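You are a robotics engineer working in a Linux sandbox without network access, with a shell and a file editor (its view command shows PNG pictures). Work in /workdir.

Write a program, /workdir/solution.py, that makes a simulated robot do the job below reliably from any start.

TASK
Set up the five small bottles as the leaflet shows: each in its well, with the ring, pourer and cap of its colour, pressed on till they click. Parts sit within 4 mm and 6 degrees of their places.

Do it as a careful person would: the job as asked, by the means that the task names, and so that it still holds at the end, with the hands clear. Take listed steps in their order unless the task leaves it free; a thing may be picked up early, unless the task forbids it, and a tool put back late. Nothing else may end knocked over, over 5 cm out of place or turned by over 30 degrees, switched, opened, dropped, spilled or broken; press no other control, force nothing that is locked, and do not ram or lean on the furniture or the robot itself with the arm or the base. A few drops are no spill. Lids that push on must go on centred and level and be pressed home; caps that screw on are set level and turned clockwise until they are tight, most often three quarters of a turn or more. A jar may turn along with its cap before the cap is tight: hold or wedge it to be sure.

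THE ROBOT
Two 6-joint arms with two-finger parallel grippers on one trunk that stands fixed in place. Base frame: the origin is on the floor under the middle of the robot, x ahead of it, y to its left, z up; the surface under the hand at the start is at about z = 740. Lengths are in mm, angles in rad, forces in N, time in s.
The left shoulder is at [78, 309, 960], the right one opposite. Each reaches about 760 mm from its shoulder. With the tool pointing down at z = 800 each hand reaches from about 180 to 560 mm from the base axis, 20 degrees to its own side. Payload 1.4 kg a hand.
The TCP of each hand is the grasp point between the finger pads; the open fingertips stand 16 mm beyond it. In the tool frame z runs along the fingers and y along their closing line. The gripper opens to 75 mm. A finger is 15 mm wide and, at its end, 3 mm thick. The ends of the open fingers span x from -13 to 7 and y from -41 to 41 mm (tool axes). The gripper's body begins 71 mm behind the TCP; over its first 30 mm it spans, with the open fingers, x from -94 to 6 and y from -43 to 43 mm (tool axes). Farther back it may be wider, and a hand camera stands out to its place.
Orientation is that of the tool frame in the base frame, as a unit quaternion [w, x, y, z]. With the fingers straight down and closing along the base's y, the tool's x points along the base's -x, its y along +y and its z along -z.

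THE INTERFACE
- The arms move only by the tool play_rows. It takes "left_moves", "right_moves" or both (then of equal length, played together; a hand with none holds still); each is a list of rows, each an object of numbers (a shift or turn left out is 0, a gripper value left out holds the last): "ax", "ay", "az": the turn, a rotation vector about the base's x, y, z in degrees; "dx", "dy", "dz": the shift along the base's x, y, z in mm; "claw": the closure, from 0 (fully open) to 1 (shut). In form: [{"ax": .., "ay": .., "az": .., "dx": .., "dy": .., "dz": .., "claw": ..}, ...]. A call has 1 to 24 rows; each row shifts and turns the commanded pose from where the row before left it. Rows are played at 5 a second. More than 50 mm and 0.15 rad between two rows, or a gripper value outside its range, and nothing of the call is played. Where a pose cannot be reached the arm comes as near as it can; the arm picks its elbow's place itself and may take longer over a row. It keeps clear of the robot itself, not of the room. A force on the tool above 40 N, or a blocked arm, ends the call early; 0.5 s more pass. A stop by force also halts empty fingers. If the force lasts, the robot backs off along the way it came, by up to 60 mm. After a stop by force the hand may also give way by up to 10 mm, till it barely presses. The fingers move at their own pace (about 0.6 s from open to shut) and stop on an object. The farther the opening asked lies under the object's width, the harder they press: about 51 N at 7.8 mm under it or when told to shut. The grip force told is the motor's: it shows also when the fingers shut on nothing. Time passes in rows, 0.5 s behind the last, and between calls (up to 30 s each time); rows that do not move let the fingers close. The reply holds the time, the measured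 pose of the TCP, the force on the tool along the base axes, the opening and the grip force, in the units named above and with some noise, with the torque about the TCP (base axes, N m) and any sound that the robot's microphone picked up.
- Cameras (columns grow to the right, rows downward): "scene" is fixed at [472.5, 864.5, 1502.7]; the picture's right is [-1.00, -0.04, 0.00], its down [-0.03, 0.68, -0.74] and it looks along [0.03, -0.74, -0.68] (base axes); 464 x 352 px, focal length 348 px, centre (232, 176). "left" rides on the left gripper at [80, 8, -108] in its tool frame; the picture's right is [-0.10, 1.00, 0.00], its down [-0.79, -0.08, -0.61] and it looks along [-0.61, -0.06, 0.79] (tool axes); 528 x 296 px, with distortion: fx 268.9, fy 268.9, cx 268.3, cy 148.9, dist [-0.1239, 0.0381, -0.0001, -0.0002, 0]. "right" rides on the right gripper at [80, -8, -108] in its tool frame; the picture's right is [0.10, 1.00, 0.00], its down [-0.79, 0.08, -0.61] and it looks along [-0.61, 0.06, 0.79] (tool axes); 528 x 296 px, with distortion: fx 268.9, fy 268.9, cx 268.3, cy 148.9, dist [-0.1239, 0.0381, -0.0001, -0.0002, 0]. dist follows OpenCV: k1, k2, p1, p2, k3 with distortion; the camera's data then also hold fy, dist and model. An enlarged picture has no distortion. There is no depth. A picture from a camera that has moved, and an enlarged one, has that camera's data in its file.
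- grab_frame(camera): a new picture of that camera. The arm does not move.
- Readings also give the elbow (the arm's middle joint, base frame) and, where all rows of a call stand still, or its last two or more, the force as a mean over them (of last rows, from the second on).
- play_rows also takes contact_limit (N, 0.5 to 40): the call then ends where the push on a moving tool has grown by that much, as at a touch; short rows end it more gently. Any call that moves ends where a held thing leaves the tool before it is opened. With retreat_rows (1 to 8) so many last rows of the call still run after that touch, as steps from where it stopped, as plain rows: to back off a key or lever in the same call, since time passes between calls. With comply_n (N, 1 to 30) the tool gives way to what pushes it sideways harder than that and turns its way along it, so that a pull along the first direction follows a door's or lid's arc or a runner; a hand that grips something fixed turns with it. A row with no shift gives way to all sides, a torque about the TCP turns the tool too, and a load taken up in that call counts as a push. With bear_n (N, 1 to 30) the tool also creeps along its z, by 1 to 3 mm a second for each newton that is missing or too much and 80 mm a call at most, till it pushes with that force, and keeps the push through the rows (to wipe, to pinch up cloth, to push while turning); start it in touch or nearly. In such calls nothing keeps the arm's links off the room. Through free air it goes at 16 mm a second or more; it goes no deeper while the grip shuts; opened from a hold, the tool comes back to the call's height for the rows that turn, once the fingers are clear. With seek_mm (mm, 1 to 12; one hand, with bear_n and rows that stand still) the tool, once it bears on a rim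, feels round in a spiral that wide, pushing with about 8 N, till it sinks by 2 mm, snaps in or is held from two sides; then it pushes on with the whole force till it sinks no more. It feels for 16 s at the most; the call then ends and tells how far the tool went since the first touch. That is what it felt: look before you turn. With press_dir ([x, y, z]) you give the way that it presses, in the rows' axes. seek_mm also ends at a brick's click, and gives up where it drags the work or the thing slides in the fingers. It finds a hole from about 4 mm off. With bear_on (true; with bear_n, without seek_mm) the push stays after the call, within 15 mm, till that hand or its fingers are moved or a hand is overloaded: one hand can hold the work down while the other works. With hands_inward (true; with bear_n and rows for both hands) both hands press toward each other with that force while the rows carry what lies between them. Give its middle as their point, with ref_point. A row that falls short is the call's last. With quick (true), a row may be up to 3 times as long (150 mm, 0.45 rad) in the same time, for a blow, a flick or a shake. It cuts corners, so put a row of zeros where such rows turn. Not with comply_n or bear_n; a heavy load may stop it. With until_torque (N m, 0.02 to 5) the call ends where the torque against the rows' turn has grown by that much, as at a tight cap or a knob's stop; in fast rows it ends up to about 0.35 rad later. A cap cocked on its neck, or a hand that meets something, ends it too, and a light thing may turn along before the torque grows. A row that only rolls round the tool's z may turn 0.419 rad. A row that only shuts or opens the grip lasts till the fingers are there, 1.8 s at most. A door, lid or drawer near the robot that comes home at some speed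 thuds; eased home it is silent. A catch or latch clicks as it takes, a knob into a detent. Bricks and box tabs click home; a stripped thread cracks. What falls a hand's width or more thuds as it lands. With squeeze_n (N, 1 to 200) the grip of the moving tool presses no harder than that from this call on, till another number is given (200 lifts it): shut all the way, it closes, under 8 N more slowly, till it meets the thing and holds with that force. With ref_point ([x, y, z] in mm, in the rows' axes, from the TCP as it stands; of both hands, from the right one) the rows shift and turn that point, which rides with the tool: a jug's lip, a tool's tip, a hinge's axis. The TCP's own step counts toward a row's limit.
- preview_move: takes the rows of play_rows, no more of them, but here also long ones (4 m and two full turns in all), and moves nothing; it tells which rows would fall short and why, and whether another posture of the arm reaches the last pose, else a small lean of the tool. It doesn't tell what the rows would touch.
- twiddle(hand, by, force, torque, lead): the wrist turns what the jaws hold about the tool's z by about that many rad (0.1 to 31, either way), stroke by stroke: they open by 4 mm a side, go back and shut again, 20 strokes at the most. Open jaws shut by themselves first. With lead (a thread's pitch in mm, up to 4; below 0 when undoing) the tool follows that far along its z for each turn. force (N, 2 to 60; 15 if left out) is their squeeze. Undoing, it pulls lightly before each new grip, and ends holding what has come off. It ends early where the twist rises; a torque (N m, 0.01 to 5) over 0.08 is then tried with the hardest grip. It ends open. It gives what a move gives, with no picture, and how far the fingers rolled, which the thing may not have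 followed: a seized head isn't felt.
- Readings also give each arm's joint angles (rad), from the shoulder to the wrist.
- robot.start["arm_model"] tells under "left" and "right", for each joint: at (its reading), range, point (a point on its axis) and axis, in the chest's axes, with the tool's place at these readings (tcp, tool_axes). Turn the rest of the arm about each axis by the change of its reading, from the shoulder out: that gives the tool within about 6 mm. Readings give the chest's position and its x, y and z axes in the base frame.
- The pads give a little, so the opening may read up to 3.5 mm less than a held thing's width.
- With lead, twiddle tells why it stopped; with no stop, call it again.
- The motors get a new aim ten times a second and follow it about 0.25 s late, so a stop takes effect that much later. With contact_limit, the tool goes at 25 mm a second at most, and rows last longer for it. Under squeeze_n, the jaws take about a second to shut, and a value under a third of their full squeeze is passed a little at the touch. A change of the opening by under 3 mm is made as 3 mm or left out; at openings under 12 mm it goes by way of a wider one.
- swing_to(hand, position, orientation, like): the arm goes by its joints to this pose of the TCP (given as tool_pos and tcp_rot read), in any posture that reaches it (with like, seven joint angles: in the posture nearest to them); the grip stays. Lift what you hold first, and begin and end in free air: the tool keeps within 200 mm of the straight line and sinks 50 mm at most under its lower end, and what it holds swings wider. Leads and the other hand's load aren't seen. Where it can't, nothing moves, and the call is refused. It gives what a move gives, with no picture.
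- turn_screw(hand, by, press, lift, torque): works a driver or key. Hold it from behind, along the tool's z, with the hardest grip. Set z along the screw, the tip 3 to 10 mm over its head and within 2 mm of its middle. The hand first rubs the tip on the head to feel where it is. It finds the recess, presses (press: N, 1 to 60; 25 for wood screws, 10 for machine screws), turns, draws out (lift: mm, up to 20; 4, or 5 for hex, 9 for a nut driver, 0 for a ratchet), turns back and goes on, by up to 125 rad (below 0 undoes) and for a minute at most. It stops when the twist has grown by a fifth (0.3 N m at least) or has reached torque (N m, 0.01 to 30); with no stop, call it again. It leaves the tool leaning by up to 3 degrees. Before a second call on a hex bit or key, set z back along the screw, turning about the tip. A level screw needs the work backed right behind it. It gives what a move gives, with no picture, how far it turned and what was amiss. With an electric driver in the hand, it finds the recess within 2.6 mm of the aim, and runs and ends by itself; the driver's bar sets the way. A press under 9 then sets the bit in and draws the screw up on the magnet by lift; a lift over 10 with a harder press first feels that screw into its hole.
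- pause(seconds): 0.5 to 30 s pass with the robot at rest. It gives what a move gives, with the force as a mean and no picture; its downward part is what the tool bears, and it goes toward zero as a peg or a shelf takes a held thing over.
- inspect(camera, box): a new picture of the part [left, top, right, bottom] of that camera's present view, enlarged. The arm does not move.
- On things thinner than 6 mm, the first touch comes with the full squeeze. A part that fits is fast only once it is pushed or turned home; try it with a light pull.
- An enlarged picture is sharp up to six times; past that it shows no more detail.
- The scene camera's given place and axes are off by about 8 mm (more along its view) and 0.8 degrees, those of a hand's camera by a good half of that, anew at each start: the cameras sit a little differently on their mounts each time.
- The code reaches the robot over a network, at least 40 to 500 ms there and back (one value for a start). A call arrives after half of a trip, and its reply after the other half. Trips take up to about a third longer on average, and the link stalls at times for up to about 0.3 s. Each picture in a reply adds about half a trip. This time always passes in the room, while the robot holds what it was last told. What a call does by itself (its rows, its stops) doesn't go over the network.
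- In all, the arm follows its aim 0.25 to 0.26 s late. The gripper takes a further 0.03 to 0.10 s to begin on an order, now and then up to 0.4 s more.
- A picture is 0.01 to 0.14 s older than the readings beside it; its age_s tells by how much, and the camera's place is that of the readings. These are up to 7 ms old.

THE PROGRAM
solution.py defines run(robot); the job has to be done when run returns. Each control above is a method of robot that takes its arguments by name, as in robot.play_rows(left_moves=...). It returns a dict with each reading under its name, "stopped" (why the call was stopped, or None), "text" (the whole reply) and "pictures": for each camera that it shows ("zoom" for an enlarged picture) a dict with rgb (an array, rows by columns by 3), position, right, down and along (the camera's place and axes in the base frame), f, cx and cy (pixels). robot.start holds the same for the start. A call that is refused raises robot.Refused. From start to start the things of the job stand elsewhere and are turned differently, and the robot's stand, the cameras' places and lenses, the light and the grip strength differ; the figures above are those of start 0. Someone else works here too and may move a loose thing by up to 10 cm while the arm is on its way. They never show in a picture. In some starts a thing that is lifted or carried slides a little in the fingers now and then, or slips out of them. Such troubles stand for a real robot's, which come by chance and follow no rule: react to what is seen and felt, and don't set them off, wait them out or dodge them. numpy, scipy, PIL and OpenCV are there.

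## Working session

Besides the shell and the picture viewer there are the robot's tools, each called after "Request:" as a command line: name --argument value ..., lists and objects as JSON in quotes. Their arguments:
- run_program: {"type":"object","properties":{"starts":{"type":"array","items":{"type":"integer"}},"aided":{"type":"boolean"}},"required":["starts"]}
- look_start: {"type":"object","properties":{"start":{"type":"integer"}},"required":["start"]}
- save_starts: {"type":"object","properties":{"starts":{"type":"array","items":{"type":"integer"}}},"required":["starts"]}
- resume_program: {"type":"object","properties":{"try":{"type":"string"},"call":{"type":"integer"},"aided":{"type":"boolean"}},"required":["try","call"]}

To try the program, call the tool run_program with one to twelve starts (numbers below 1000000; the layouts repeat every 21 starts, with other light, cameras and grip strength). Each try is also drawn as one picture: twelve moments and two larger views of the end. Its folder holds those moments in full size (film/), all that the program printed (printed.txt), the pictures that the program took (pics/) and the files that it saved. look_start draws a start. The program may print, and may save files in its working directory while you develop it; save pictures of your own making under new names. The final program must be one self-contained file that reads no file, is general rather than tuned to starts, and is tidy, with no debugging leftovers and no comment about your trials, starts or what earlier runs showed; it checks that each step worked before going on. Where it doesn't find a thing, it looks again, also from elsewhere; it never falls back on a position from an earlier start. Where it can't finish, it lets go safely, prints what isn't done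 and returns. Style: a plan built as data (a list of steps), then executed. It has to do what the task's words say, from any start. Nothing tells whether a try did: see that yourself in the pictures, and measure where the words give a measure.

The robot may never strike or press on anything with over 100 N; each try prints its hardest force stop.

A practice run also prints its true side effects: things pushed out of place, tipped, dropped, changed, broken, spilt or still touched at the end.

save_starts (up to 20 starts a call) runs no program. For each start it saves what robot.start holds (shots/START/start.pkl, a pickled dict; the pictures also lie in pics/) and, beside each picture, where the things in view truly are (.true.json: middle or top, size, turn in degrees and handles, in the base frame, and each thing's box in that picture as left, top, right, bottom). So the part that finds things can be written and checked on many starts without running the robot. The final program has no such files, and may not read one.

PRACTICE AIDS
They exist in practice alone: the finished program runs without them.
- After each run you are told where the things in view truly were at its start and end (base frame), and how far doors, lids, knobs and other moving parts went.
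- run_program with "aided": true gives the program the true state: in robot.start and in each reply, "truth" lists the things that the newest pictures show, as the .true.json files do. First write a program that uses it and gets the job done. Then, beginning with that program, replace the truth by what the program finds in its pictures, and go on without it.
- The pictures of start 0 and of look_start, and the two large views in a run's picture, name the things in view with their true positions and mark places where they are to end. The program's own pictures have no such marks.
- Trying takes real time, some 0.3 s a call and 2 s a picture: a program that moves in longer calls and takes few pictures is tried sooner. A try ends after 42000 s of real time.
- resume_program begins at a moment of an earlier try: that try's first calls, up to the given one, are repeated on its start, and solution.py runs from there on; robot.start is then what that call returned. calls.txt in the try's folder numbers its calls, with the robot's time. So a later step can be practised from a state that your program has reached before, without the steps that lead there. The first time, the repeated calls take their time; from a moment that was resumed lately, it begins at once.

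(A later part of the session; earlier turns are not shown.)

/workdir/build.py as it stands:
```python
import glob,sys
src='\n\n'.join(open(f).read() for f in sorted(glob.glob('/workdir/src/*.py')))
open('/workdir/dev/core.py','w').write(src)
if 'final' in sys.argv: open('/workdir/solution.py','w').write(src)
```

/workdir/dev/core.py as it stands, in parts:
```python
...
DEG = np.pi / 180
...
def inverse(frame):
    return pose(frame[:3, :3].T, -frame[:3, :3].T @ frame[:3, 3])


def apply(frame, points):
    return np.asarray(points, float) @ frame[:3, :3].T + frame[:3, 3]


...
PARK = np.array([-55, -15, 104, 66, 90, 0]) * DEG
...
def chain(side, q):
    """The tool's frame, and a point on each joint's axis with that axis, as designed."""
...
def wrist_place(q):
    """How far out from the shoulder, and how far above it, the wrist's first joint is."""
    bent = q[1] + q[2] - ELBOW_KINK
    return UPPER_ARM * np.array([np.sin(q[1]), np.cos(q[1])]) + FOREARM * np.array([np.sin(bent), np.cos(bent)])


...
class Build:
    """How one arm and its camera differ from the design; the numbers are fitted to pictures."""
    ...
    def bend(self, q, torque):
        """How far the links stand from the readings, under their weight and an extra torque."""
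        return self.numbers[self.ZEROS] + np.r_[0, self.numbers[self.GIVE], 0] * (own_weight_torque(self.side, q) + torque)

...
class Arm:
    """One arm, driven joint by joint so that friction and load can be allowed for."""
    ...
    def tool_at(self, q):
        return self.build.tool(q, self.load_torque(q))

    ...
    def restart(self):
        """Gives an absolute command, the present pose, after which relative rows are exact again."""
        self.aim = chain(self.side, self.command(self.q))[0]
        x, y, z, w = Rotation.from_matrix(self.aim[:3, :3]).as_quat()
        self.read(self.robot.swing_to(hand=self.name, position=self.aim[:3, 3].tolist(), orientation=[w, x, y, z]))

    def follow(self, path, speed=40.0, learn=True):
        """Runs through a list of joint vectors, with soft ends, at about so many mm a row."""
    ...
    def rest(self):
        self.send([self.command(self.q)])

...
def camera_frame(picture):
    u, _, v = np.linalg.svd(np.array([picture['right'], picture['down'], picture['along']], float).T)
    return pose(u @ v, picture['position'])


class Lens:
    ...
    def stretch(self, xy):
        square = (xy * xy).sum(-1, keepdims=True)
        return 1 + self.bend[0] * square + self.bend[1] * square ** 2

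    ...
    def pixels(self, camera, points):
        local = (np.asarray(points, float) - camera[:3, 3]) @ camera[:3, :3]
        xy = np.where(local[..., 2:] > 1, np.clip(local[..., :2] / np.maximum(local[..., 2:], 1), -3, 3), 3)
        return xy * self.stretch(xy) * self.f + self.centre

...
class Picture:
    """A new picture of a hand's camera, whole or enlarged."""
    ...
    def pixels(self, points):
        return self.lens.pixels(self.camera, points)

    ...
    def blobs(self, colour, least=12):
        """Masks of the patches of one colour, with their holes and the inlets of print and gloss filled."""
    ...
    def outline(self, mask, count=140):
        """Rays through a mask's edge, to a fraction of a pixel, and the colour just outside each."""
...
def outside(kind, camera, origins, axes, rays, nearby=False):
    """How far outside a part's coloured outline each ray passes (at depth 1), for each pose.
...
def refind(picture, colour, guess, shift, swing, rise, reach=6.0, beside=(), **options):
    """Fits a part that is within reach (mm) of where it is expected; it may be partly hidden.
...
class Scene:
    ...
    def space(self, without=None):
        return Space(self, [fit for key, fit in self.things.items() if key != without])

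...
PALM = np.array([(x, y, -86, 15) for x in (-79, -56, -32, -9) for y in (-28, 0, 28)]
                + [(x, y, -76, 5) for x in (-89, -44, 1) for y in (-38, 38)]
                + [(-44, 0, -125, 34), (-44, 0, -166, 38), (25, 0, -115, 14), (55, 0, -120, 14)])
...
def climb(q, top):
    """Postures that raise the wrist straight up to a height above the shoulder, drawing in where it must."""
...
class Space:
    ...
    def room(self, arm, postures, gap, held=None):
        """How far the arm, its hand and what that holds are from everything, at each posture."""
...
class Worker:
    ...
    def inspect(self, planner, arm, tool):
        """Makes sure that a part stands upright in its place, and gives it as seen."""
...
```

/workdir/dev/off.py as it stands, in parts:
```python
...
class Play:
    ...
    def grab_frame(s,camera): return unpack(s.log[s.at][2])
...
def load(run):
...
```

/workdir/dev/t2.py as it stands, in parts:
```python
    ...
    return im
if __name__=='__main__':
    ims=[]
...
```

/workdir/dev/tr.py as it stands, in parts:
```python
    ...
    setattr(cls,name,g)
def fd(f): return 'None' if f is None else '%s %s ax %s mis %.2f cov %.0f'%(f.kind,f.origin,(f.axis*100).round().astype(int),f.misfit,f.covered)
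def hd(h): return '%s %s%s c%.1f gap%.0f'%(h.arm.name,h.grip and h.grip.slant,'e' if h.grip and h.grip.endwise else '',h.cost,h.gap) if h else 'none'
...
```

View /workdir/runs/034_start1/film.png

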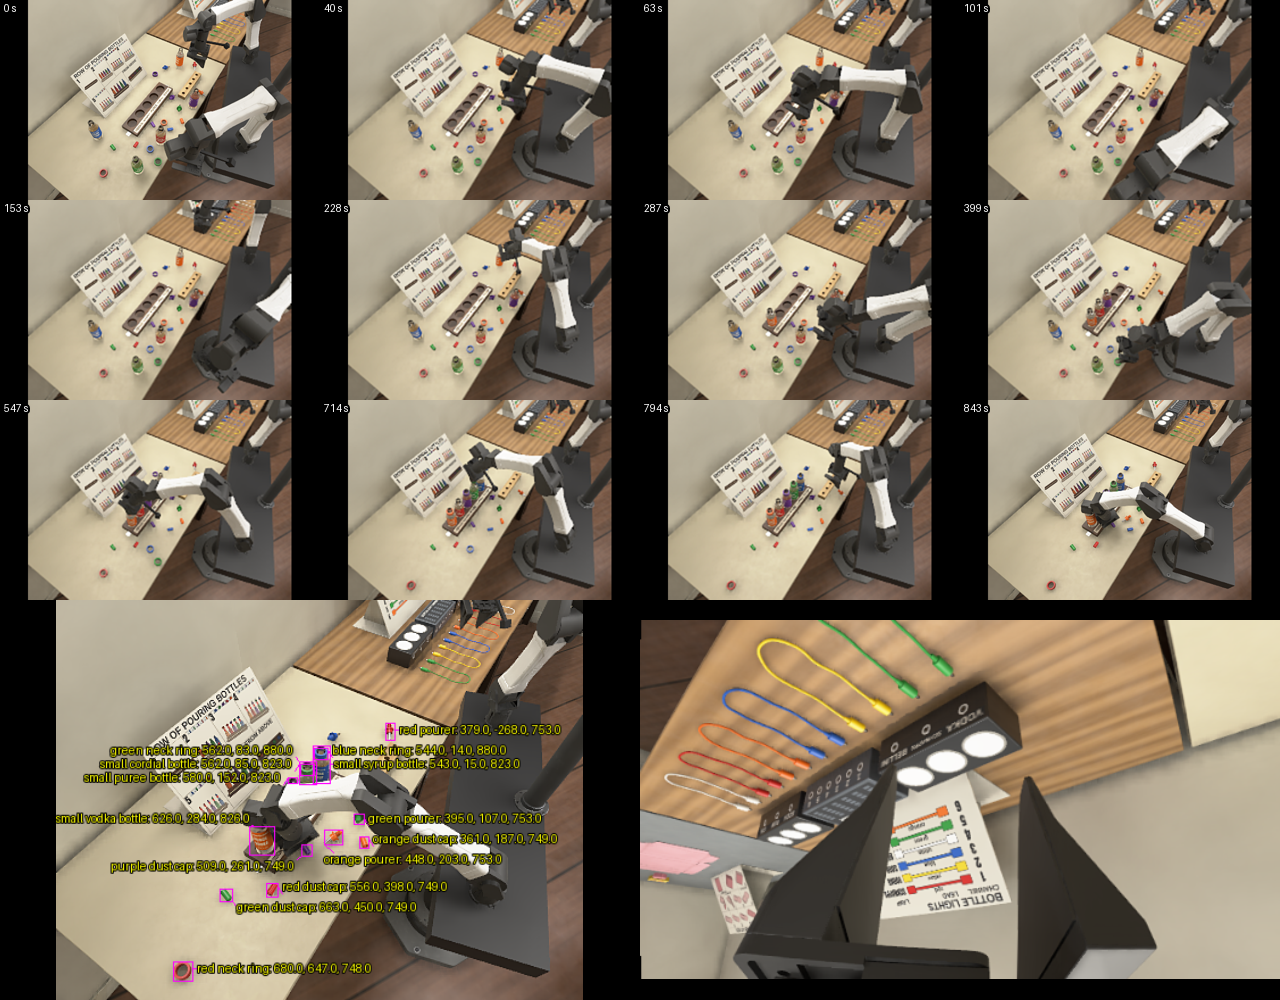

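View /workdir/runs/034_start1/pics/562_zoom.png

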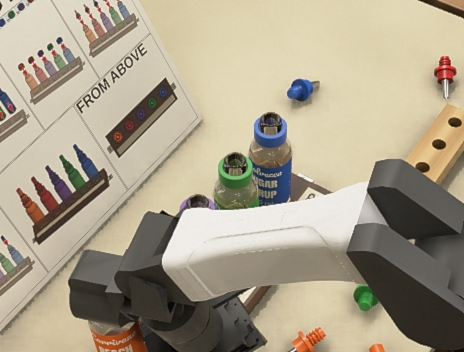

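```bash
cd /workdir; cat > /tmp/a.py <<'E'
import sys;sys.path.insert(0,'/workdir/dev')
from core import *
import pickle
np.set_printoptions(precision=1,suppress=True,linewidth=200)
n,w,plan=pickle.load(open('/workdir/runs/033_start1/ck_0481.pkl','rb'))
a=w.arms[0]
q=np.array([-0.002,1.126,0.962,1.196,1.22,0.805])
T=a.tool_at(q);print(T)
t,p,ax=chain(1,q);print(p,ax)
for top in [(626,284,903),(626,284,880)]: print(apply(inverse(T),top))
print(w.scene.space(('pourer','orange')).room(a,[q],40))
print(apply(inverse(t),p))
E
python3 /tmp/a.py
```

```text
[[ -0.7  -0.7  -0.1 501. ]
 [ -0.7   0.6  -0.3 216. ]
 [  0.3  -0.1  -0.9 789.9]
 [  0.    0.    0.    1. ]]
[[  60.   300.   919.1]
 [  80.   300.   960. ]
 [ 318.3  300.5 1073.6]
 [ 560.9  301.  1004.6]
 [ 550.4  301.   931.4]
 [ 550.4  301.   931.4]] [[-0.  -0.  -1. ]
 [-0.   1.   0. ]
 [-0.   1.   0. ]
 [-0.   1.   0. ]
 [ 1.   0.  -0.1]
 [ 0.1  0.3  0.9]]
[ -90.5  -66.1 -143.1]
[ -98.1  -62.7 -121.7]
[-3.3]
[[ 271.   368.2  -89.5]
 [ 272.1  347.7 -130.2]
 [ 156.   154.5 -267.6]
 [ -25.7  -17.6 -235.8]
 [ -44.     0.  -166.3]
 [ -44.     0.  -166.3]]
```

```bash
cd /workdir; cat > solution.py <<'E'
import sys;sys.path.insert(0,'/workdir/dev')
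import pickle
from core import *
def run(robot):
    a=Arm(robot,'left');b=Arm(robot,'right');out=[]
    a.restart()
    a.follow(climb(a.q,wrist_place(a.q)[1]+160)[1:],20)
    for q in ([-10,20,75,-10,90,0],[-10,20,80,60,90,0],[-10,20,80,60,140,0],[-75,15,85,60,90,0],[-75,15,85,0,90,0],[-10,20,75,-10,90,90]):
        a.follow([np.array(q)*DEG]);a.rest()
        s=robot.grab_frame(camera='scene')['pictures']['scene']
        L=Lens(s);C=camera_frame(s);w=chain(1,a.q)[1][4];p=L.pixels(C,w)
        z=robot.inspect(camera='scene',box=[int(v) for v in (p[0]-100,p[1]-75,p[0]+100,p[1]+75)])['pictures']['zoom']
        out.append((a.q.copy(),z))
    pickle.dump(out,open('rec.pkl','wb'))
E
python3 build.py
```

```text
(no output)
```

Request:
resume_program --try "033_start1" --call 507 --aided true

```text
start 1: the program crashed; ended at 841 s after 0 calls; force stops 0; side effects: pr vodka is still touched; picture: runs/035_start1/film.png
truly, at the start (base frame, mm): small vodka bottle middle [486.0, -243.0, 817.0], turned -44.0 degrees; orange neck ring middle [455.0, 228.0, 748.0], turned 133.0 degrees; small schnapps bottle middle [440.0, 337.0, 817.0], turned 8.0 degrees; red neck ring middle [651.0, 580.0, 748.0], turned 92.0 degrees; small puree bottle middle [325.0, 62.0, 817.0], turned 103.0 degrees; purple neck ring middle [620.0, -113.0, 748.0], turned -10.0 degrees; small cordial bottle middle [500.0, 511.0, 817.0], turned 53.0 degrees; green neck ring middle [420.0, 450.0, 748.0], turned 138.0 degrees; small syrup bottle middle [771.0, 411.0, 817.0], turned -146.0 degrees; blue neck ring middle [478.0, 399.0, 748.0], turned 134.0 degrees; orange pourer middle [287.0, -41.0, 753.0], turned -149.0 degrees; orange dust cap middle [361.0, 187.0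, 749.0], turned -58.0 degrees; red pourer middle [379.0, -268.0, 753.0], turned 45.0 degrees; red dust cap middle [556.0, 398.0, 749.0], turned -101.0 degrees; purple pourer middle [454.0, 41.0, 753.0], turned -113.0 degrees; purple dust cap middle [509.0, 261.0, 749.0], turned 140.0 degrees
truly, at the end (base frame, mm): small vodka bottle middle [626.0, 284.0, 826.0], turned 19.0 degrees; small schnapps bottle middle [599.0, 224.0, 823.0], turned -5.0 degrees; red neck ring middle [680.0, 647.0, 748.0], turned 95.0 degrees; small puree bottle middle [580.0, 152.0, 823.0], turned 128.0 degrees; small cordial bottle middle [562.0, 85.0, 823.0], turned 4.0 degrees; green neck ring middle [562.0, 83.0, 880.0], turned 91.0 degrees; small syrup bottle middle [543.0, 15.0, 823.0], turned 173.0 degrees; blue neck ring middle [544.0, 14.0, 880.0], turned 90.0 degrees; orange pourer middle [448.0, 203.0, 753.0], turned 119.0 degrees; orange dust cap middle [361.0, 187.0, 749.0], turned -58.0 degrees; red pourer middle [379.0, -268.0, 753.0], turned 45.0 degrees; red dust cap middle [556.0, 398.0, 749.0], turned -101.0 degrees; purple dust cap middle [509.0, 261.0, 749.0], turned 140.0 degrees; green pourer middle [395.0, 107.0, 753.0], turned -25.0 degrees; green dust cap middle [663.0, 450.0, 749.0], turned 149.0 degrees; blue pourer middle [558.0, -190.0, 753.0], turned 173.0 degrees
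Traceback (most recent call last):
  File "solution.py", line 5, in run
    a=Arm(robot,'left');b=Arm(robot,'right');out=[]
  File "/workdir/dev/core.py", line 230, in __init__
    self.lens = Lens(robot.start['pictures'][name])
                     ~~~~~~~~~~~~~~~~~~~~~~~^^^^^^
KeyError: 'left'
```

```bash
cd /workdir; cat > solution.py <<'E'
import sys;sys.path.insert(0,'/workdir/dev')
import pickle
from core import *
def run(robot):
    a=Arm(robot,'left');b=Arm(robot,'right');out=[]
    b.follow([PARK])
    for q in ([-10,20,75,-10,90,0],[-10,15,80,60,90,0],[-10,15,80,60,140,0],[-75,15,80,60,90,0],[-75,15,80,0,90,0],[-10,20,75,-10,90,90]):
        a.follow([np.array(q)*DEG]);a.rest()
        s=robot.grab_frame(camera='scene')['pictures']['scene']
        L=Lens(s);C=camera_frame(s);w=chain(1,a.q)[1][4];p=np.clip(L.pixels(C,w),(116,88),(348,264))
        z=robot.inspect(camera='scene',box=[int(v) for v in (p[0]-116,p[1]-88,p[0]+116,p[1]+88)])['pictures']['zoom']
        out.append((a.q.copy(),z))
    pickle.dump(out,open('rec.pkl','wb'))
E
```

```text
(no output)
```

Request:
run_program --starts '[1]' --aided true

```text
start 1: the program ran to its end; ended at 42 s after 25 calls; force stops 0; side effects: none; picture: runs/036_start1/film.png
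truly, at the start (base frame, mm): small vodka bottle middle [486.0, -243.0, 817.0], turned -44.0 degrees; orange neck ring middle [455.0, 228.0, 748.0], turned 133.0 degrees; small schnapps bottle middle [440.0, 337.0, 817.0], turned 8.0 degrees; red neck ring middle [651.0, 580.0, 748.0], turned 92.0 degrees; small puree bottle middle [325.0, 62.0, 817.0], turned 103.0 degrees; purple neck ring middle [620.0, -113.0, 748.0], turned -10.0 degrees; small cordial bottle middle [500.0, 511.0, 817.0], turned 53.0 degrees; green neck ring middle [420.0, 450.0, 748.0], turned 138.0 degrees; small syrup bottle middle [771.0, 411.0, 817.0], turned -146.0 degrees; blue neck ring middle [478.0, 399.0, 748.0], turned 134.0 degrees; orange pourer middle [287.0, -41.0, 753.0], turned -149.0 degrees; orange dust cap middle [361.0, 187.0, 749.0], turned -58.0 degrees; red pourer middle [379.0, -268.0, 753.0], turned 45.0 degrees; red dust cap middle [556.0, 398.0, 749.0], turned -101.0 degrees; purple pourer middle [454.0, 41.0, 753.0], turned -113.0 degrees; purple dust cap middle [509.0, 261.0, 749.0], turned 140.0 degrees
truly, at the end (base frame, mm): small vodka bottle middle [486.0, -243.0, 817.0], turned -44.0 degrees; orange neck ring middle [455.0, 228.0, 748.0], turned 133.0 degrees; small schnapps bottle middle [440.0, 337.0, 817.0], turned 8.0 degrees; red neck ring middle [651.0, 580.0, 748.0], turned 92.0 degrees; small puree bottle middle [325.0, 62.0, 817.0], turned 103.0 degrees; purple neck ring middle [620.0, -113.0, 748.0], turned -10.0 degrees; small cordial bottle middle [500.0, 511.0, 817.0], turned 53.0 degrees; green neck ring middle [420.0, 450.0, 748.0], turned 138.0 degrees; small syrup bottle middle [771.0, 411.0, 817.0], turned -146.0 degrees; blue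 neck ring middle [478.0, 399.0, 748.0], turned 134.0 degrees; orange pourer middle [287.0, -41.0, 753.0], turned -149.0 degrees; orange dust cap middle [361.0, 187.0, 749.0], turned -58.0 degrees; red pourer middle [379.0, -268.0, 753.0], turned 45.0 degrees; red dust cap middle [556.0, 398.0, 749.0], turned -101.0 degrees; purple pourer middle [454.0, 41.0, 753.0], turned -113.0 degrees; purple dust cap middle [509.0, 261.0, 749.0], turned 140.0 degrees
```

```bash
cd /workdir; cat > /tmp/a.py <<'E'
import sys;sys.path.insert(0,'/workdir/dev')
from core import *
import pickle
out=pickle.load(open('/workdir/runs/036_start1/rec.pkl','rb'))
ims=[]
b=Build(1,Build.USUAL)
for q,z in out:
    im=cv2.resize(np.array(z['rgb']),None,fx=1.4,fy=1.4,interpolation=cv2.INTER_CUBIC);im=(255*(im/255.)**0.6).astype(np.uint8)
    L=Lens(z);C=camera_frame(z);t,p,ax=chain(1,q+b.bend(q,0))
    def ball(c,r,col):
        u=(L.pixels(C,c)+.5)*1.4;d=(c-C[:3,3])@C[:3,2];cv2.circle(im,(int(u[0]),int(u[1])),int(r/d*L.f*1.4),col,1,cv2.LINE_AA)
    for x,y,zz,r in PALM: ball(apply(t,(x,y,zz)),r,(0,255,0))
    ball(apply(t,(92,9,-124)),22,(0,255,0))
    for c,r in zip(np.linspace(p[3],p[2],5)[:4],(42,38,38,38)): ball(c,r,(0,0,255))
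    for s in (65,): ball(p[4]+ax[4]*s,38,(255,0,0))
    ball(p[4]+ax[4]*35+(p[3]-p[4])*0.6,38,(255,128,0))
    ims.append(im)
cv2.imwrite('/tmp/o.png',np.vstack([np.hstack(ims[i:i+2]) for i in (0,2,4)])[...,::-1])
E
python3 /tmp/a.py
```

```text
(no output)
```

View /tmp/o.png

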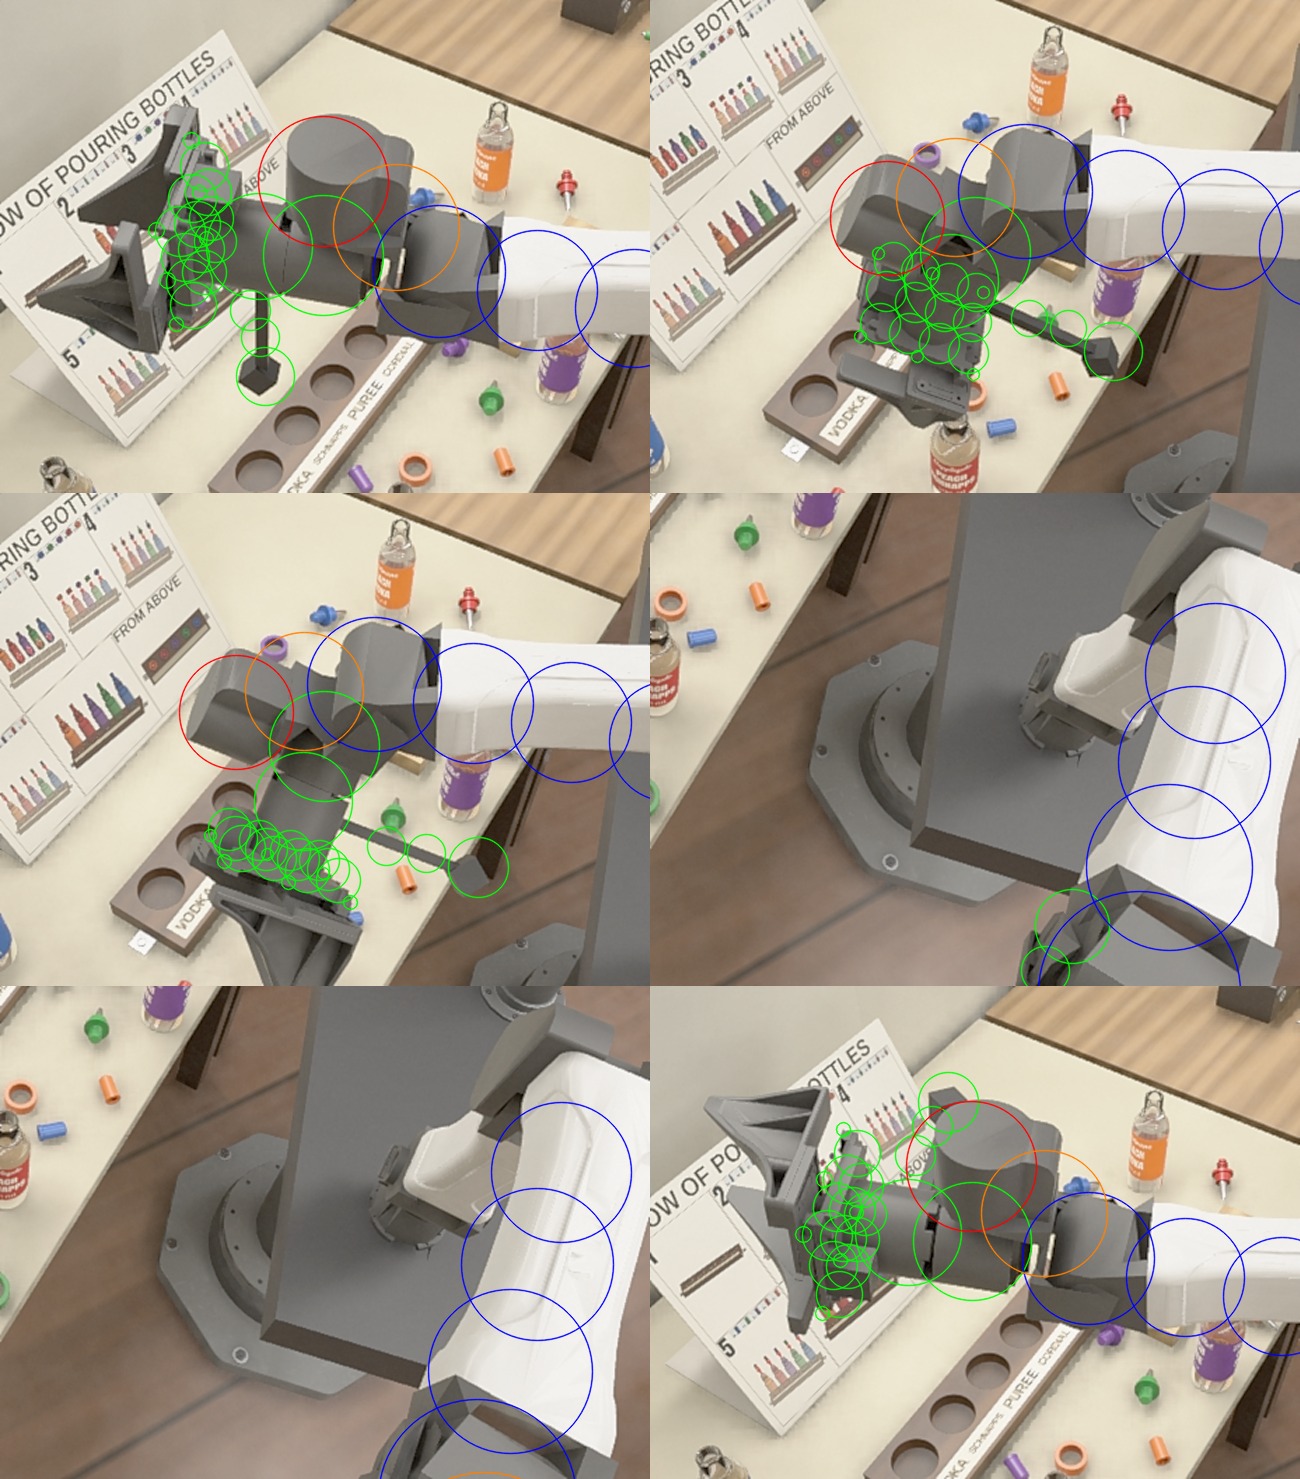

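```bash
cd /workdir; grep -v "stops so far\|refind" runs/033_start12/trace.txt | cut -c1-150 | sed -n 1,100p
```

```text
 151   134 rack [503.   14.6] -104.47048821739676 lost []
 151   134 ===== fit ('bottle', 'orange') real 117
 151   134 pick ('bottle', 'orange') right 60 c0.3 gap42 
 154   153  measure bottle [ 553.8 -297.8  740. ] ax [  0   0 100] mis 0.32 cov 172 was [ 554.6 -299.3  740. ]
 159   160  reached err [ 0.8  0.5 -0.5] turn 0.3
 162   164  picked gap 24.8 bottle [123.9  -1.   76.2] ax [-87   1 -50] mis 0.29 cov 90
 162   164 put_in
 165   170  sight [0. 0. 0.] held bottle [124.5   0.2  76.1] ax [-87   1 -50] mis 0.30 cov 101
 168   172  sight [0. 0. 0.] held bottle [124.1  -1.1  75.8] ax [-87   1 -50] mis 0.23 cov 99
 170   173  hover [ 5.   4.1 33.7] lean 9.1 
 172   178  lowered False [ 9.8  4.7 19.7]
 172   178 !! the orange bottle did not go in; lining it up again
 176   182  sight [0. 0. 0.] held bottle [125.6  -0.   73.7] ax [-88   0 -48] mis 0.30 cov 98
 179   184  hover [ 3.6  4.4 31.2] lean 9.0 
 181   188  lowered False [ 7.3  5.6 18.9]
 181   188 !! the orange bottle did not go in; lining it up again
 185   192  sight [0. 0. 0.] held bottle [125.7  -0.3  72.4] ax [-88   0 -48] mis 0.26 cov 82
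 188   195  hover [ 3.9  3.9 31.6] lean 9.0 
 190   199  lowered False [ 7.6  6.6 21.5]
 190   199 !! the orange bottle did not go in; lining it up again
 194   203  sight [0. 0. 0.] held bottle [126.7  -0.1  70.1] ax [-89   0 -46] mis 0.29 cov 89
 196   205  hover [ 3.6  4.5 32.6] lean 8.8 
 200   215  lowered True [ 1.7 -0.5  1.7]
 205   221  inspect right bottle [539.5 150.5 748.8] ax [ -1  -1 100] mis 0.25 cov 200 off [ 0.6 -3.5  3.3]
 205   221 ===== fit ('bottle', 'red') real 193
 205   221 pick ('bottle', 'red') left 50 c0.0 gap42 
 209   230  measure bottle [397.7 328.8 740. ] ax [  0   0 100] mis 0.08 cov 226 was [397.8 331.  740. ]
 215   238  reached err [0.9 0.1 0.1] turn 0.3
 218   241  picked gap 24.4 bottle [110.    1.2  95.5] ax [-77  -1 -64] mis 0.14 cov 107
 218   241 put_in
 222   249  sight [0. 0. 0.] held bottle [110.5   1.2  95.4] ax [-78  -1 -63] mis 0.33 cov 93
 226   252  hover [ 6.5 -3.4 33.8] lean 9.7 
 228   257  lowered False [ 5.3 -2.6 17. ]
 228   257 !! the red bottle did not go in; lining it up again
 232   260  sight [0. 0. 0.] held bottle [113.3   0.5  91.7] ax [-79  -1 -61] mis 0.29 cov 93
 242   269  hover [ 5.5 -2.7 32.2] lean 9.2 
 246   279  lowered True [-3.9 -0.1  0.4]
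 251   285  inspect left bottle [517.6  85.2 747.5] ax [ -1   0 100] mis 0.12 cov 231 off [-3.4  0.8  2. ]
 251   285 ===== fit ('bottle', 'purple') real 241
 251   285 pick ('bottle', 'purple') right 50 c0.0 gap42 
 255   293  measure bottle [ 474.7 -240.2  740. ] ax [  0   0 100] mis 0.33 cov 189 was [ 473.5 -240.1  740. ]
 260   299  reached err [ 0.5 -0.5  0.1] turn 0.4
 263   303  picked gap 24.4 bottle [110.8   0.   94.6] ax [-77   0 -64] mis 0.20 cov 89
 263   303 put_in
 266   307  sight [0. 0. 0.] held bottle [111.3   0.1  94.3] ax [-77   0 -63] mis 0.40 cov 92
 269   310  hover [ 6.   4.1 31.9] lean 9.4 
 271   314  lowered False [ 7.9  6.  19.4]
 271   314 !! the purple bottle did not go in; lining it up again
 275   318  sight [0. 0. 0.] held bottle [116.   -1.   88.5] ax [-80   1 -60] mis 0.35 cov 89
 278   321  hover [ 5.6  4.  31. ] lean 9.4 
 280   325  lowered False [ 7.3  4.7 19.3]
 280   325 !! the purple bottle did not go in; lining it up again
 284   329  sight [0. 0. 0.] held bottle [117.4  -1.2  86.1] ax [-81   1 -58] mis 0.37 cov 87
 287   332  hover [ 4.6  3.7 32.1] lean 9.1 
 289   337  lowered False [ 7.1  5.1 20.1]
 289   337 !! the purple bottle did not go in; lining it up again
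 293   341  sight [0. 0. 0.] held bottle [119.9  -1.1  82.6] ax [-83   1 -55] mis 0.45 cov 86
 295   344  hover [ 5.3  3.5 32.4] lean 9.2 
 299   353  lowered True [ 0.2 -0.8  1.3]
 304   359  inspect right bottle [501.4  13.2 748.5] ax [ -1  -1 100] mis 0.29 cov 199 off [-1.6 -1.4  3. ]
 304   359 ===== fit ('bottle', 'green') real 315
 304   359 pick ('bottle', 'green') left 50 c0.0 gap42 
 308   369  measure bottle [648.4 219.9 740. ] ax [  0   0 100] mis 0.24 cov 149 was [649.7 223.3 740. ]
 317   379  reached err [-1.9  0.4 -2.5] turn 0.9
 320   382  picked gap 24.1 bottle [113.5  -0.   94.4] ax [-77   0 -63] mis 1.00 cov 0
 320   382 put_in
 324   390  sight [0. 0. 0.] held bottle [114.2   0.7  93.3] ax [-78  -1 -62] mis 0.39 cov 77
 326   392  hover [ 5.2 -4.1 31.9] lean 9.3 
 328   396  lowered False [ 7.2 -5.4 18.1]
 328   396 !! the green bottle did not go in; lining it up again
 332   400  sight [0. 0. 0.] held bottle [114.2   0.7  93.3] ax [-78  -1 -62] mis 0.39 cov 77
 338   405  hover [ 5.  -4.1 32.9] lean 9.5 
 342   414  lowered True [-2.1  1.1  0.1]
 347   420  inspect left bottle [482.8 -52.8 746.8] ax [  1  -1 100] mis 0.27 cov 182 off [-2.2  2.3  1.3]
 347   420 ===== fit ('bottle', 'blue') real 361
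 347   420 pick ('bottle', 'blue') left 50 c0.0 gap42 
 350   424  measure bottle [545.6 249.9 740. ] ax [  0   0 100] mis 0.15 cov 206 was [547.  249.9 740. ]
 357   432  reached err [ 0.1  0.5 -0.7] turn 0.1
 360   435  picked gap 24.8 bottle [110.9  -1.3  95.8] ax [-77   1 -64] mis 0.17 cov 102
 360   435 put_in
 364   443  sight [0. 0. 0.] held bottle [111.   -1.4  96. ] ax [-77   1 -64] mis 0.19 cov 90
 367   446  hover [ 3.5 -4.1 30.5] lean 8.9 
 369   450  lowered False [ 6.8 -8.6 19.4]
 369   450 !! the blue bottle did not go in; lining it up again
 373   454  sight [0. 0. 0.] held bottle [114.   -0.6  92.7] ax [-79   0 -61] mis 0.19 cov 102
 383   463  hover [ 5.  -4.  31.5] lean 9.2 
 385   467  lowered False [ 6.4 -5.7 17.9]
 385   467 !! the blue bottle did not go in; lining it up again
 389   471  sight [0. 0. 0.] held bottle [117.2  -0.7  87.3] ax [-82   0 -58] mis 0.16 cov 93
 391   473  hover [ 3.8 -4.7 32. ] lean 9.1 
 393   478  lowered False [ 6.  -6.9 20.3]
 393   478 !! the blue bottle did not go in; lining it up again
 397   482  sight [0. 0. 0.] held bottle [120.1  -0.   83.5] ax [-83   0 -55] mis 0.15 cov 95
 400   485  hover [ 3.9 -5.  31.5] lean 9.2 
 404   495  lowered True [-1.7 -0.2  0.5]
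 409   501  inspect left bottle [ 463.1 -124.3  747.2] ax [  0   0 100] mis 0.17 cov 211 off [-3.9  0.5  1.7]
 409   501 ===== fit ('ring', 'orange') real 433
 409   501 pick ('ring', 'orange') left 30 c0.9 gap55 
 412   504  measure ring [393.1  64.3 740. ] ax [  0   0 100] mis 0.15 cov 106 was [394.3  63.2 740. ]
 416   510  reached err [-0.3 -0.2  0.1] turn 0.2
```

```bash
cd /workdir; grep -v "stops so far" runs/033_start12/trace.txt | cut -c1-170 | awk '$1>=640 && $1<=680 || $1>=1050' | grep -v "push" | head -130
```

```text
 640   828  picked gap 20.5 pourer [15.4 -0.   2.6] ax [-95   0  31] mis 1.00 cov 0
 640   828 put_down
 643   831     refind pourer d [0.1 0.4 1.9] tilt 0.8 mis 0.04 cov 90
 648   839  left at pourer [ 370.  -290.   755.8] ax [ 94  13 -31] mis 1.00 cov 0
 648   839 pick ('pourer', 'red') right 81 c0.0 gap40 
 651   842  measure pourer [ 369.7 -290.4  755.8] ax [ 95  10 -31] mis 0.05 cov 129 was [ 370.  -290.   755.8]
 658   851  reached err [-1.5 -0.1 -2.5] turn 0.3
 660   852     refind pourer d [0.4 0.3 1.8] tilt 1.0 mis 0.11 cov 93
 661   854  picked gap 20.5 pourer [15.2  0.3 10.9] ax [-99  -1 -14] mis 0.11 cov 93
 661   854 put_in
 664   861     refind ring d [ 5.  -2.9  3. ] tilt 0.2 mis 0.49 cov 24
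 664   861 !! the red pourer: the ring is not in sight
 666   864 put_down
 669   870     refind pourer d [-0.1  0.1  0.4] tilt 0.2 mis 0.06 cov 101
 674   878  left at pourer [ 370.  -290.   755.8] ax [ 94  13 -31] mis 1.00 cov 0
 674   878 pick ('pourer', 'red') right 90 c0.4 gap40 
 677   881  measure pourer [ 371.5 -290.1  755.8] ax [ 94  13 -31] mis 0.05 cov 130 was [ 370.  -290.   755.8]
1050  1400  measure cap [629.3 316.8 749.3] ax [-74  67  -3] mis 0.05 cov 95 was [629.6 317.4 749.3]
1057  1408  reached err [-0.8 -0.5  0.1] turn 0.3
1059  1411  picked gap 30.4 cap [  0.2 -15.8  10.5] ax [  0 100   0] mis 1.00 cov 0
1059  1411 put_down
1066  1426  left at cap [340.1 143.1 749.3] ax [99 13 -3] mis 1.00 cov 0
1066  1426 pick ('cap', 'green') left 72 c0.4 gap35 
1069  1431  measure cap [339.3 142.4 749.3] ax [99 12 -3] mis 0.06 cov 108 was [340.1 143.1 749.3]
1071  1434    >> the left forearm leant on something, up to 7 N
1072  1436    >> the left forearm leant on something, up to 13 N
1073  1439 !! the green cap: the left arm was stopped: stopped in row 10 (left hand): the arm was blocked (forearm on something outside); the commanded pose is now the me
1073  1439 pick ('cap', 'green') left 82 c0.6 gap35 
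1076  1442  measure cap [338.7 141.4 749.3] ax [99 12 -3] mis 0.08 cov 105 was [339.3 142.4 749.3]
1087  1456  reached err [ 2.3 -0.9 -1. ] turn 1.4
1089  1457     refind cap d [-0.1 -0.1  1.4] tilt 0.5 mis 0.02 cov 50
1090  1459  picked gap 15.8 cap [15.4  0.1 12.6] ax [-99  -1 -17] mis 0.02 cov 50
1090  1459 put_in
1093  1465     refind pourer d [-1.  -2.9  2. ] tilt 0.3 mis 0.19 cov 83
1093  1465     refind cap d [ 1.  -0.8  0.3] tilt 0.4 mis 0.05 cov 42
1093  1465  sight [-1.  -2.9  0. ] held cap [14.8  0.1 13.7] ax [-99  -1 -16] mis 0.05 cov 42
1103  1474     refind pourer d [-0.4 -0.2  1.2] tilt 0.1 mis 0.30 cov 67
1103  1474     refind cap d [-0.  -0.9 -0.8] tilt 0.4 mis 0.16 cov 41
1103  1474  sight [-0.4 -0.2  0. ] held cap [15.5 -0.6 14.2] ax [-99  -1 -16] mis 0.16 cov 41
1112  1482  hover [-3.3 -0.8 28.7] lean 3.3 
1114  1486  lowered False [-0.9 -8.  23.8]
1114  1486 !! the green cap did not go in; lining it up again
1118  1491     refind pourer d [-0.7 -4.2  2. ] tilt 0.1 mis 0.26 cov 86
1118  1491     refind cap d [-0.5  0.6  1. ] tilt 0.2 mis 0.05 cov 46
1118  1491  sight [-0.7 -4.2  0. ] held cap [14.6 -0.5 13.2] ax [-99  -1 -16] mis 0.05 cov 46
1128  1500     refind pourer d [0.5 2.4 1.9] tilt 0.1 mis 0.33 cov 65
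1128  1500     refind cap d [ 0.2  0.4 -0.5] tilt 0.5 mis 0.15 cov 40
1128  1500  sight [0.5 2.4 0. ] held cap [15.2 -0.  13.1] ax [-99  -1 -15] mis 0.15 cov 40
1137  1507  hover [-2.2  1.4 28.7] lean 1.8 
1142  1515  lowered True [0.3 0.1 1.6]
1144  1518 press
1149  1529     refind cap d [-0.7 -1.5  3.8] tilt 1.2 mis 0.16 cov 58
1149  1529  inspect right cap [482.7 -56.2 920.3] ax [ -2  -1 100] mis 0.16 cov 58 off [-0.4 -3.   3.8]
1154  1537  reached err [0.6 0.3 0.7] turn 0.3
1161  1546 ===== fit ('cap', 'blue') real 1292
1161  1546 pick ('cap', 'blue') right 82 c0.7 gap35 
1164  1551  measure cap [325.  -40.8 749.3] ax [ 86 -51  -3] mis 0.09 cov 107 was [324.  -40.5 749.3]
1175  1572  reached err [-22.  -13.3 -26.2] turn 6.1
1178  1576 !! the blue cap: the fingers did not close on it as they should
1178  1576 pick ('cap', 'blue') left 92 c0.8 gap35 
1182  1588  measure cap [322.4 -40.8 749.3] ax [ 86 -51  -3] mis 0.06 cov 105 was [325.  -40.8 749.3]
1193  1602  reached err [-0.5  1.3 -1.8] turn 2.1
1195  1603     refind cap d [-0.2  0.3  1. ] tilt 1.1 mis 0.03 cov 54
1196  1605  picked gap 16.5 cap [19.1  0.   8.8] ax [-100    1    5] mis 0.03 cov 54
1196  1605 put_in
1199  1611     refind pourer d [-0.6 -0.5  1.9] tilt 0.1 mis 0.23 cov 58
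1199  1611     refind cap d [-0.2 -0.7  0.2] tilt 0.6 mis 0.02 cov 55
1199  1611  sight [-0.6 -0.5  0. ] held cap [18.9 -0.7  9. ] ax [-100    2    6] mis 0.02 cov 55
1202  1614     refind pourer d [-0.2  0.1  2.1] tilt 0.1 mis 0.24 cov 56
1202  1614     refind cap d [-0.2  0.1  0.2] tilt 0.3 mis 0.03 cov 62
1202  1614  sight [-0.2  0.1  0. ] held cap [18.6 -0.8  8.8] ax [-100    2    5] mis 0.03 cov 62
1205  1616     refind pourer d [0.2 0.2 2.1] tilt 0.1 mis 0.24 cov 57
1205  1616     refind cap d [0.4 0.1 0.2] tilt 0.2 mis 0.03 cov 58
1205  1616  sight [0.2 0.2 0. ] held cap [18.4 -0.4  8.9] ax [-100    2    6] mis 0.03 cov 58
1216  1626     refind pourer d [ 0.6 -0.2  1.3] tilt 0.1 mis 0.30 cov 67
1216  1626     refind cap d [ 0.6 -0.2 -0.3] tilt 0.5 mis 0.04 cov 64
1216  1626  sight [ 0.6 -0.2  0. ] held cap [18.8 -0.2  9.5] ax [-100    1    5] mis 0.04 cov 64
1225  1634  hover [-26.7  13.7  15.8] lean 7.8 
1230  1642  lowered True [-25.2 -12.9 -10.9]
1232  1645 press
1237  1658     refind cap d [-0.7 -1.5  9.6] tilt 7.0 mis 0.45 cov 11
1240  1661     refind cap None
1243  1664     refind cap d [-2.2  6.9  7.9] tilt 7.4 mis 0.47 cov 11
1243  1664 !! the blue cap: it is not in its place
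1243  1664 search ('cap', 'blue') [ 437.9 -137.9  931.5]
1258  1679  found cap [ 352.3 -298.8  749.3] ax [-36  93  -3] mis 0.08 cov 102
1258  1679 pick ('cap', 'blue') right 82 c3.3 gap35 
1261  1684  measure cap [ 349.3 -299.5  749.3] ax [-37  93  -3] mis 0.08 cov 100 was [ 352.3 -298.8  749.3]
1269  1694  reached err [ 0.   0.8 -1.4] turn 1.9
1271  1695     refind cap d [-0.6 -1.4 -1.3] tilt 0.9 mis 0.19 cov 62
1272  1697  picked gap 15.5 cap [18.   0.7 15.3] ax [-98   1 -18] mis 0.19 cov 62
1272  1697 put_in
1275  1702     refind pourer d [3.3 0.9 1.5] tilt 0.1 mis 0.05 cov 47
1275  1702     refind cap d [0.8 0.6 0.1] tilt 0.6 mis 0.12 cov 53
1275  1702  sight [3.3 0.9 0. ] held cap [17.7  0.9 16.1] ax [-98   1 -18] mis 0.12 cov 53
1285  1712     refind pourer d [-0.2 -2.2  1.6] tilt 0.1 mis 0.11 cov 57
1285  1712     refind cap d [1.7 0.6 1.2] tilt 0.4 mis 0.17 cov 48
1285  1712  sight [-0.2 -2.2  0. ] held cap [16.2  0.8 17.8] ax [-98   1 -18] mis 0.17 cov 48
1294  1719  hover [-1.  -1.6 30.1] lean 0.1 
1299  1728  lowered True [ 2.5 -0.5  4.1]
1301  1730 press
1304  1736     refind cap d [-3.8 -0.5  3.8] tilt 1.1 mis 0.17 cov 50
1304  1736  inspect right cap [ 465.2 -126.8  920.3] ax [ -2  -1 100] mis 0.17 cov 50 off [ 2.  -2.2  3.8]
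1312  1747  reached err [-0.3 -0.4  2.8] turn 0.7
1321  1760 !! All five bottles are set up.
```

```bash
cd /workdir; cat > dev/rfv.py <<'E'
"""python3 dev/rfv.py out.png file... : shows refind inputs (guess blue, fit green, outline points white/red)"""
import sys;sys.path.insert(0,'/workdir/dev')
import core,pickle,types
from core import *
np.set_printoptions(precision=1,suppress=True,linewidth=200)
def load(f):
    raw,lens,camera,gains,colour,guess,a,k,fit=pickle.load(open(f,'rb'))
    p=Picture.__new__(Picture);p.raw,p.lens,p.camera=raw,lens,camera;p.arm=types.SimpleNamespace(gains=gains)
    return p,colour,guess,a,k,fit
def draw(im,p,fit,col):
    h,w=im.shape[:2];px=np.stack(np.meshgrid(np.arange(0,w,1.),np.arange(0,h,1.)),2).reshape(-1,2)
    d=np.concatenate([outside(fit.kind,p.camera,fit.origin,fit.axis,p.lens.rays(c))[0] for c in np.array_split(px,12)]).reshape(h,w)
    cs=cv2.findContours((d<0).astype(np.uint8),cv2.RETR_LIST,cv2.CHAIN_APPROX_NONE)[0];cv2.drawContours(im,cs,-1,col,1)
def show(f):
    p,colour,guess,a,k,old=load(f);fit=refind(p,colour,guess,*a,**k)
    im=np.clip(255*(np.clip(p.image,0,255)/255)**0.75,0,255).astype(np.uint8)
    draw(im,p,guess,(0,80,255))
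    if fit: draw(im,p,fit,(0,255,0))
    ms=p.blobs(colour,25)
    if ms:
        rays,behind=p.outline(np.max(ms,axis=0),400)
        for r,b in zip(rays*p.lens.stretch(rays)*p.lens.f+p.lens.centre,behind): cv2.circle(im,(int(r[0]),int(r[1])),1,(255,255,255) if b.max()>62 else (255,0,255),-1)
    t=f.split('/')[-1][3:-4]+(' none' if fit is None else ' %s mis %.2f cov %.0f'%(fit.middle-guess.middle,fit.misfit,fit.covered))
    cv2.putText(im,t,(4,14),0,0.45,(255,255,0),1);return im
if __name__=='__main__':
    ims=[show(f) for f in sys.argv[2:]];ims+=[ims[0]*0]*(len(ims)%2)
    ims=[cv2.resize(i,(528,296)) for i in ims]
    cv2.imwrite(sys.argv[1],np.vstack([np.hstack(ims[i:i+2]) for i in range(0,len(ims),2)])[...,::-1])
E
python3 dev/rfv.py /tmp/o.png runs/033_start12/rf_0664_ring.pkl runs/033_start1/rf_0828_ring.pkl runs/033_start1/rf_0603_ring.pkl runs/033_start1/rf_1047_ring.pkl runs/033_start1/rf_1183_cap.pkl runs/033_start1/rf_0622_pourer.pkl runs/033_start1/rf_0330_ring.pkl runs/033_start1/rf_0301_bottle.pkl
```

```text
(no output)
```

View /tmp/o.png

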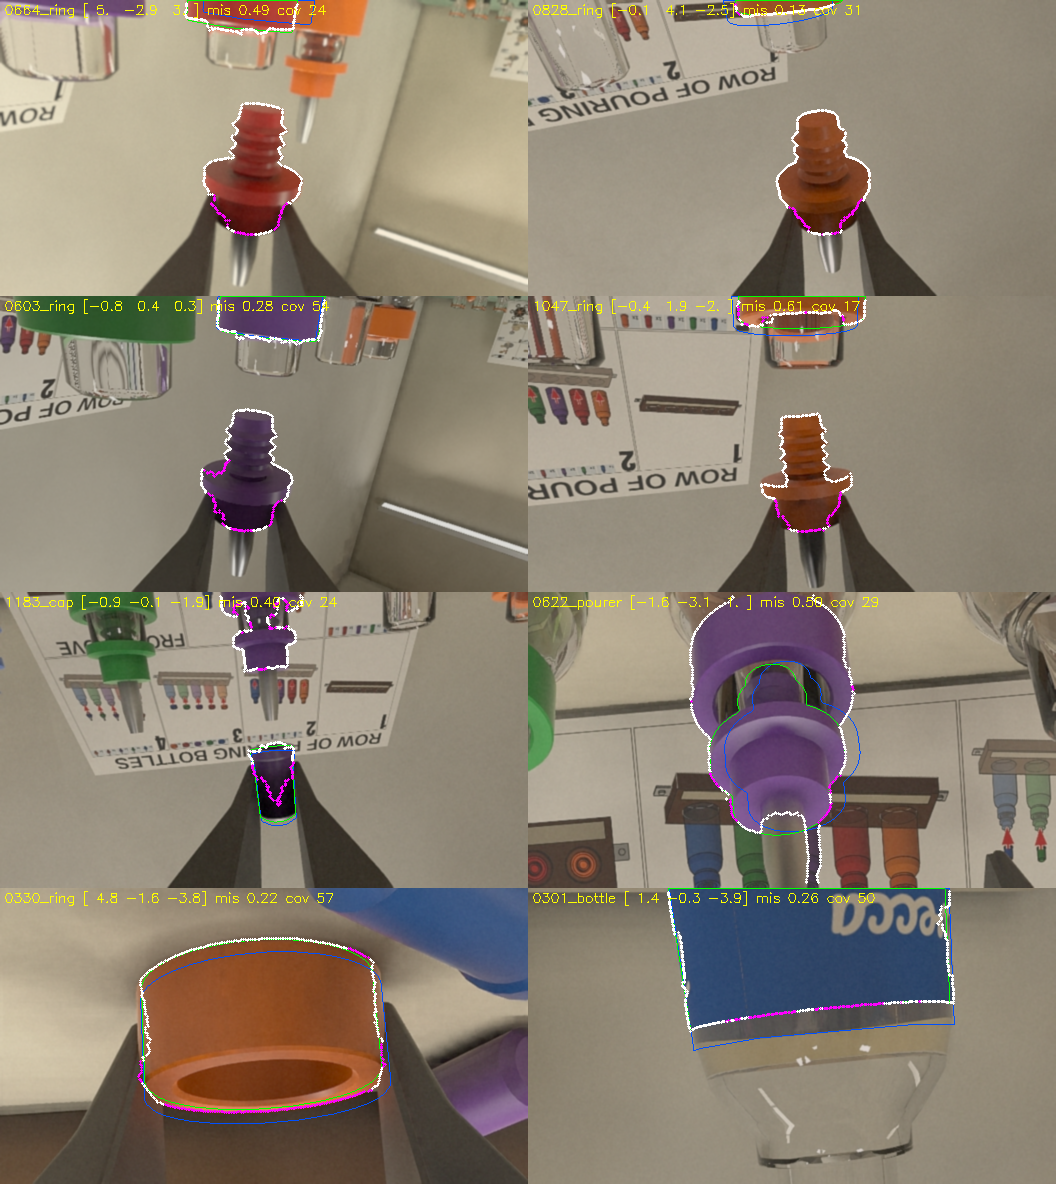

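```bash
cd /workdir; grep -h "heard\|=====" runs/033_start12/trace.txt | cut -c1-120 | sed 's/real.*//' | head -60; python3 - <<'E'
import json
d=json.load(open('/workdir/shots/0/pics/'+[f for f in __import__('os').listdir('/workdir/shots/0/pics') if 'scene' in f and 'true' in f][0]))
print(str(d)[:900])
E
```

```text
 151   134 ===== fit ('bottle', 'orange') 
 205   221 ===== fit ('bottle', 'red') 
 251   285 ===== fit ('bottle', 'purple') 
 304   359 ===== fit ('bottle', 'green') 
 347   420 ===== fit ('bottle', 'blue') 
 409   501 ===== fit ('ring', 'orange') 
 437   538 ===== fit ('ring', 'red') 
 465   576 ===== fit ('ring', 'purple') 
 493   616 ===== fit ('ring', 'green') 
 530   663 ===== fit ('ring', 'blue') 
 560   706 ===== fit ('pourer', 'orange') 
 627   806    >> heard: snap
 630   811 ===== fit ('pourer', 'red') 
 721   943    >> heard: snap
 724   948 ===== fit ('pourer', 'purple') 
 771  1015    >> heard: snap
 774  1019 ===== fit ('pourer', 'green') 
 820  1081    >> heard: snap
 823  1086 ===== fit ('pourer', 'blue') 
 871  1148    >> heard: snap
 874  1152 ===== fit ('cap', 'orange') 
 945  1253    >> heard: snap
 948  1257 ===== fit ('cap', 'red') 
 991  1318    >> heard: snap
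 994  1322 ===== fit ('cap', 'purple') 
1044  1388    >> heard: snap
1047  1392 ===== fit ('cap', 'green') 
1158  1542    >> heard: snap | stops so far: 1
1161  1546 ===== fit ('cap', 'blue') 
1231  1644    >> heard: thud, thud | stops so far: 1
1316  1752    >> heard: snap | stops so far: 1
{'time_s': 0.0, 'things': [{'name': 'small vodka bottle', 'centre': [493.0, -267.0, 817.0], 'size': [50.0, 50.0, 154.0], 'yaw': 54.0, 'tilt': 0, 'foot_top_z': [740.0, 894.0], 'box': [235, 89, 248, 130]}, {'name': 'orange neck ring', 'centre': [729.0, 266.0, 748.0], 'size': [38.0, 36.0, 16.0], 'yaw': 53.0, 'tilt': 0, 'foot_top_z': [740.0, 756.0], 'box': [144, 226, 159, 240]}, {'name': 'small schnapps bottle', 'centre': [478.0, 210.0, 817.0], 'size': [50.0, 50.0, 154.0], 'yaw': 88.0, 'tilt': 0, 'foot_top_z': [740.0, 894.0], 'box': [234, 179, 253, 228]}, {'name': 'red neck ring', 'centre': [790.0, 394.0, 748.0], 'size': [38.0, 36.0, 16.0], 'yaw': -34.0, 'tilt': 0, 'foot_top_z': [740.0, 756.0], 'box': [107, 264, 124, 281]}, {'name': 'small puree bottle', 'centre': [563.0, -225.0, 817.0], 'size': [50.0, 50.0, 154.0], 'yaw': 180.0, 'tilt': 0, 'foot_top_z': [740.0, 894.0], 'box': [215, 95, 229,
```

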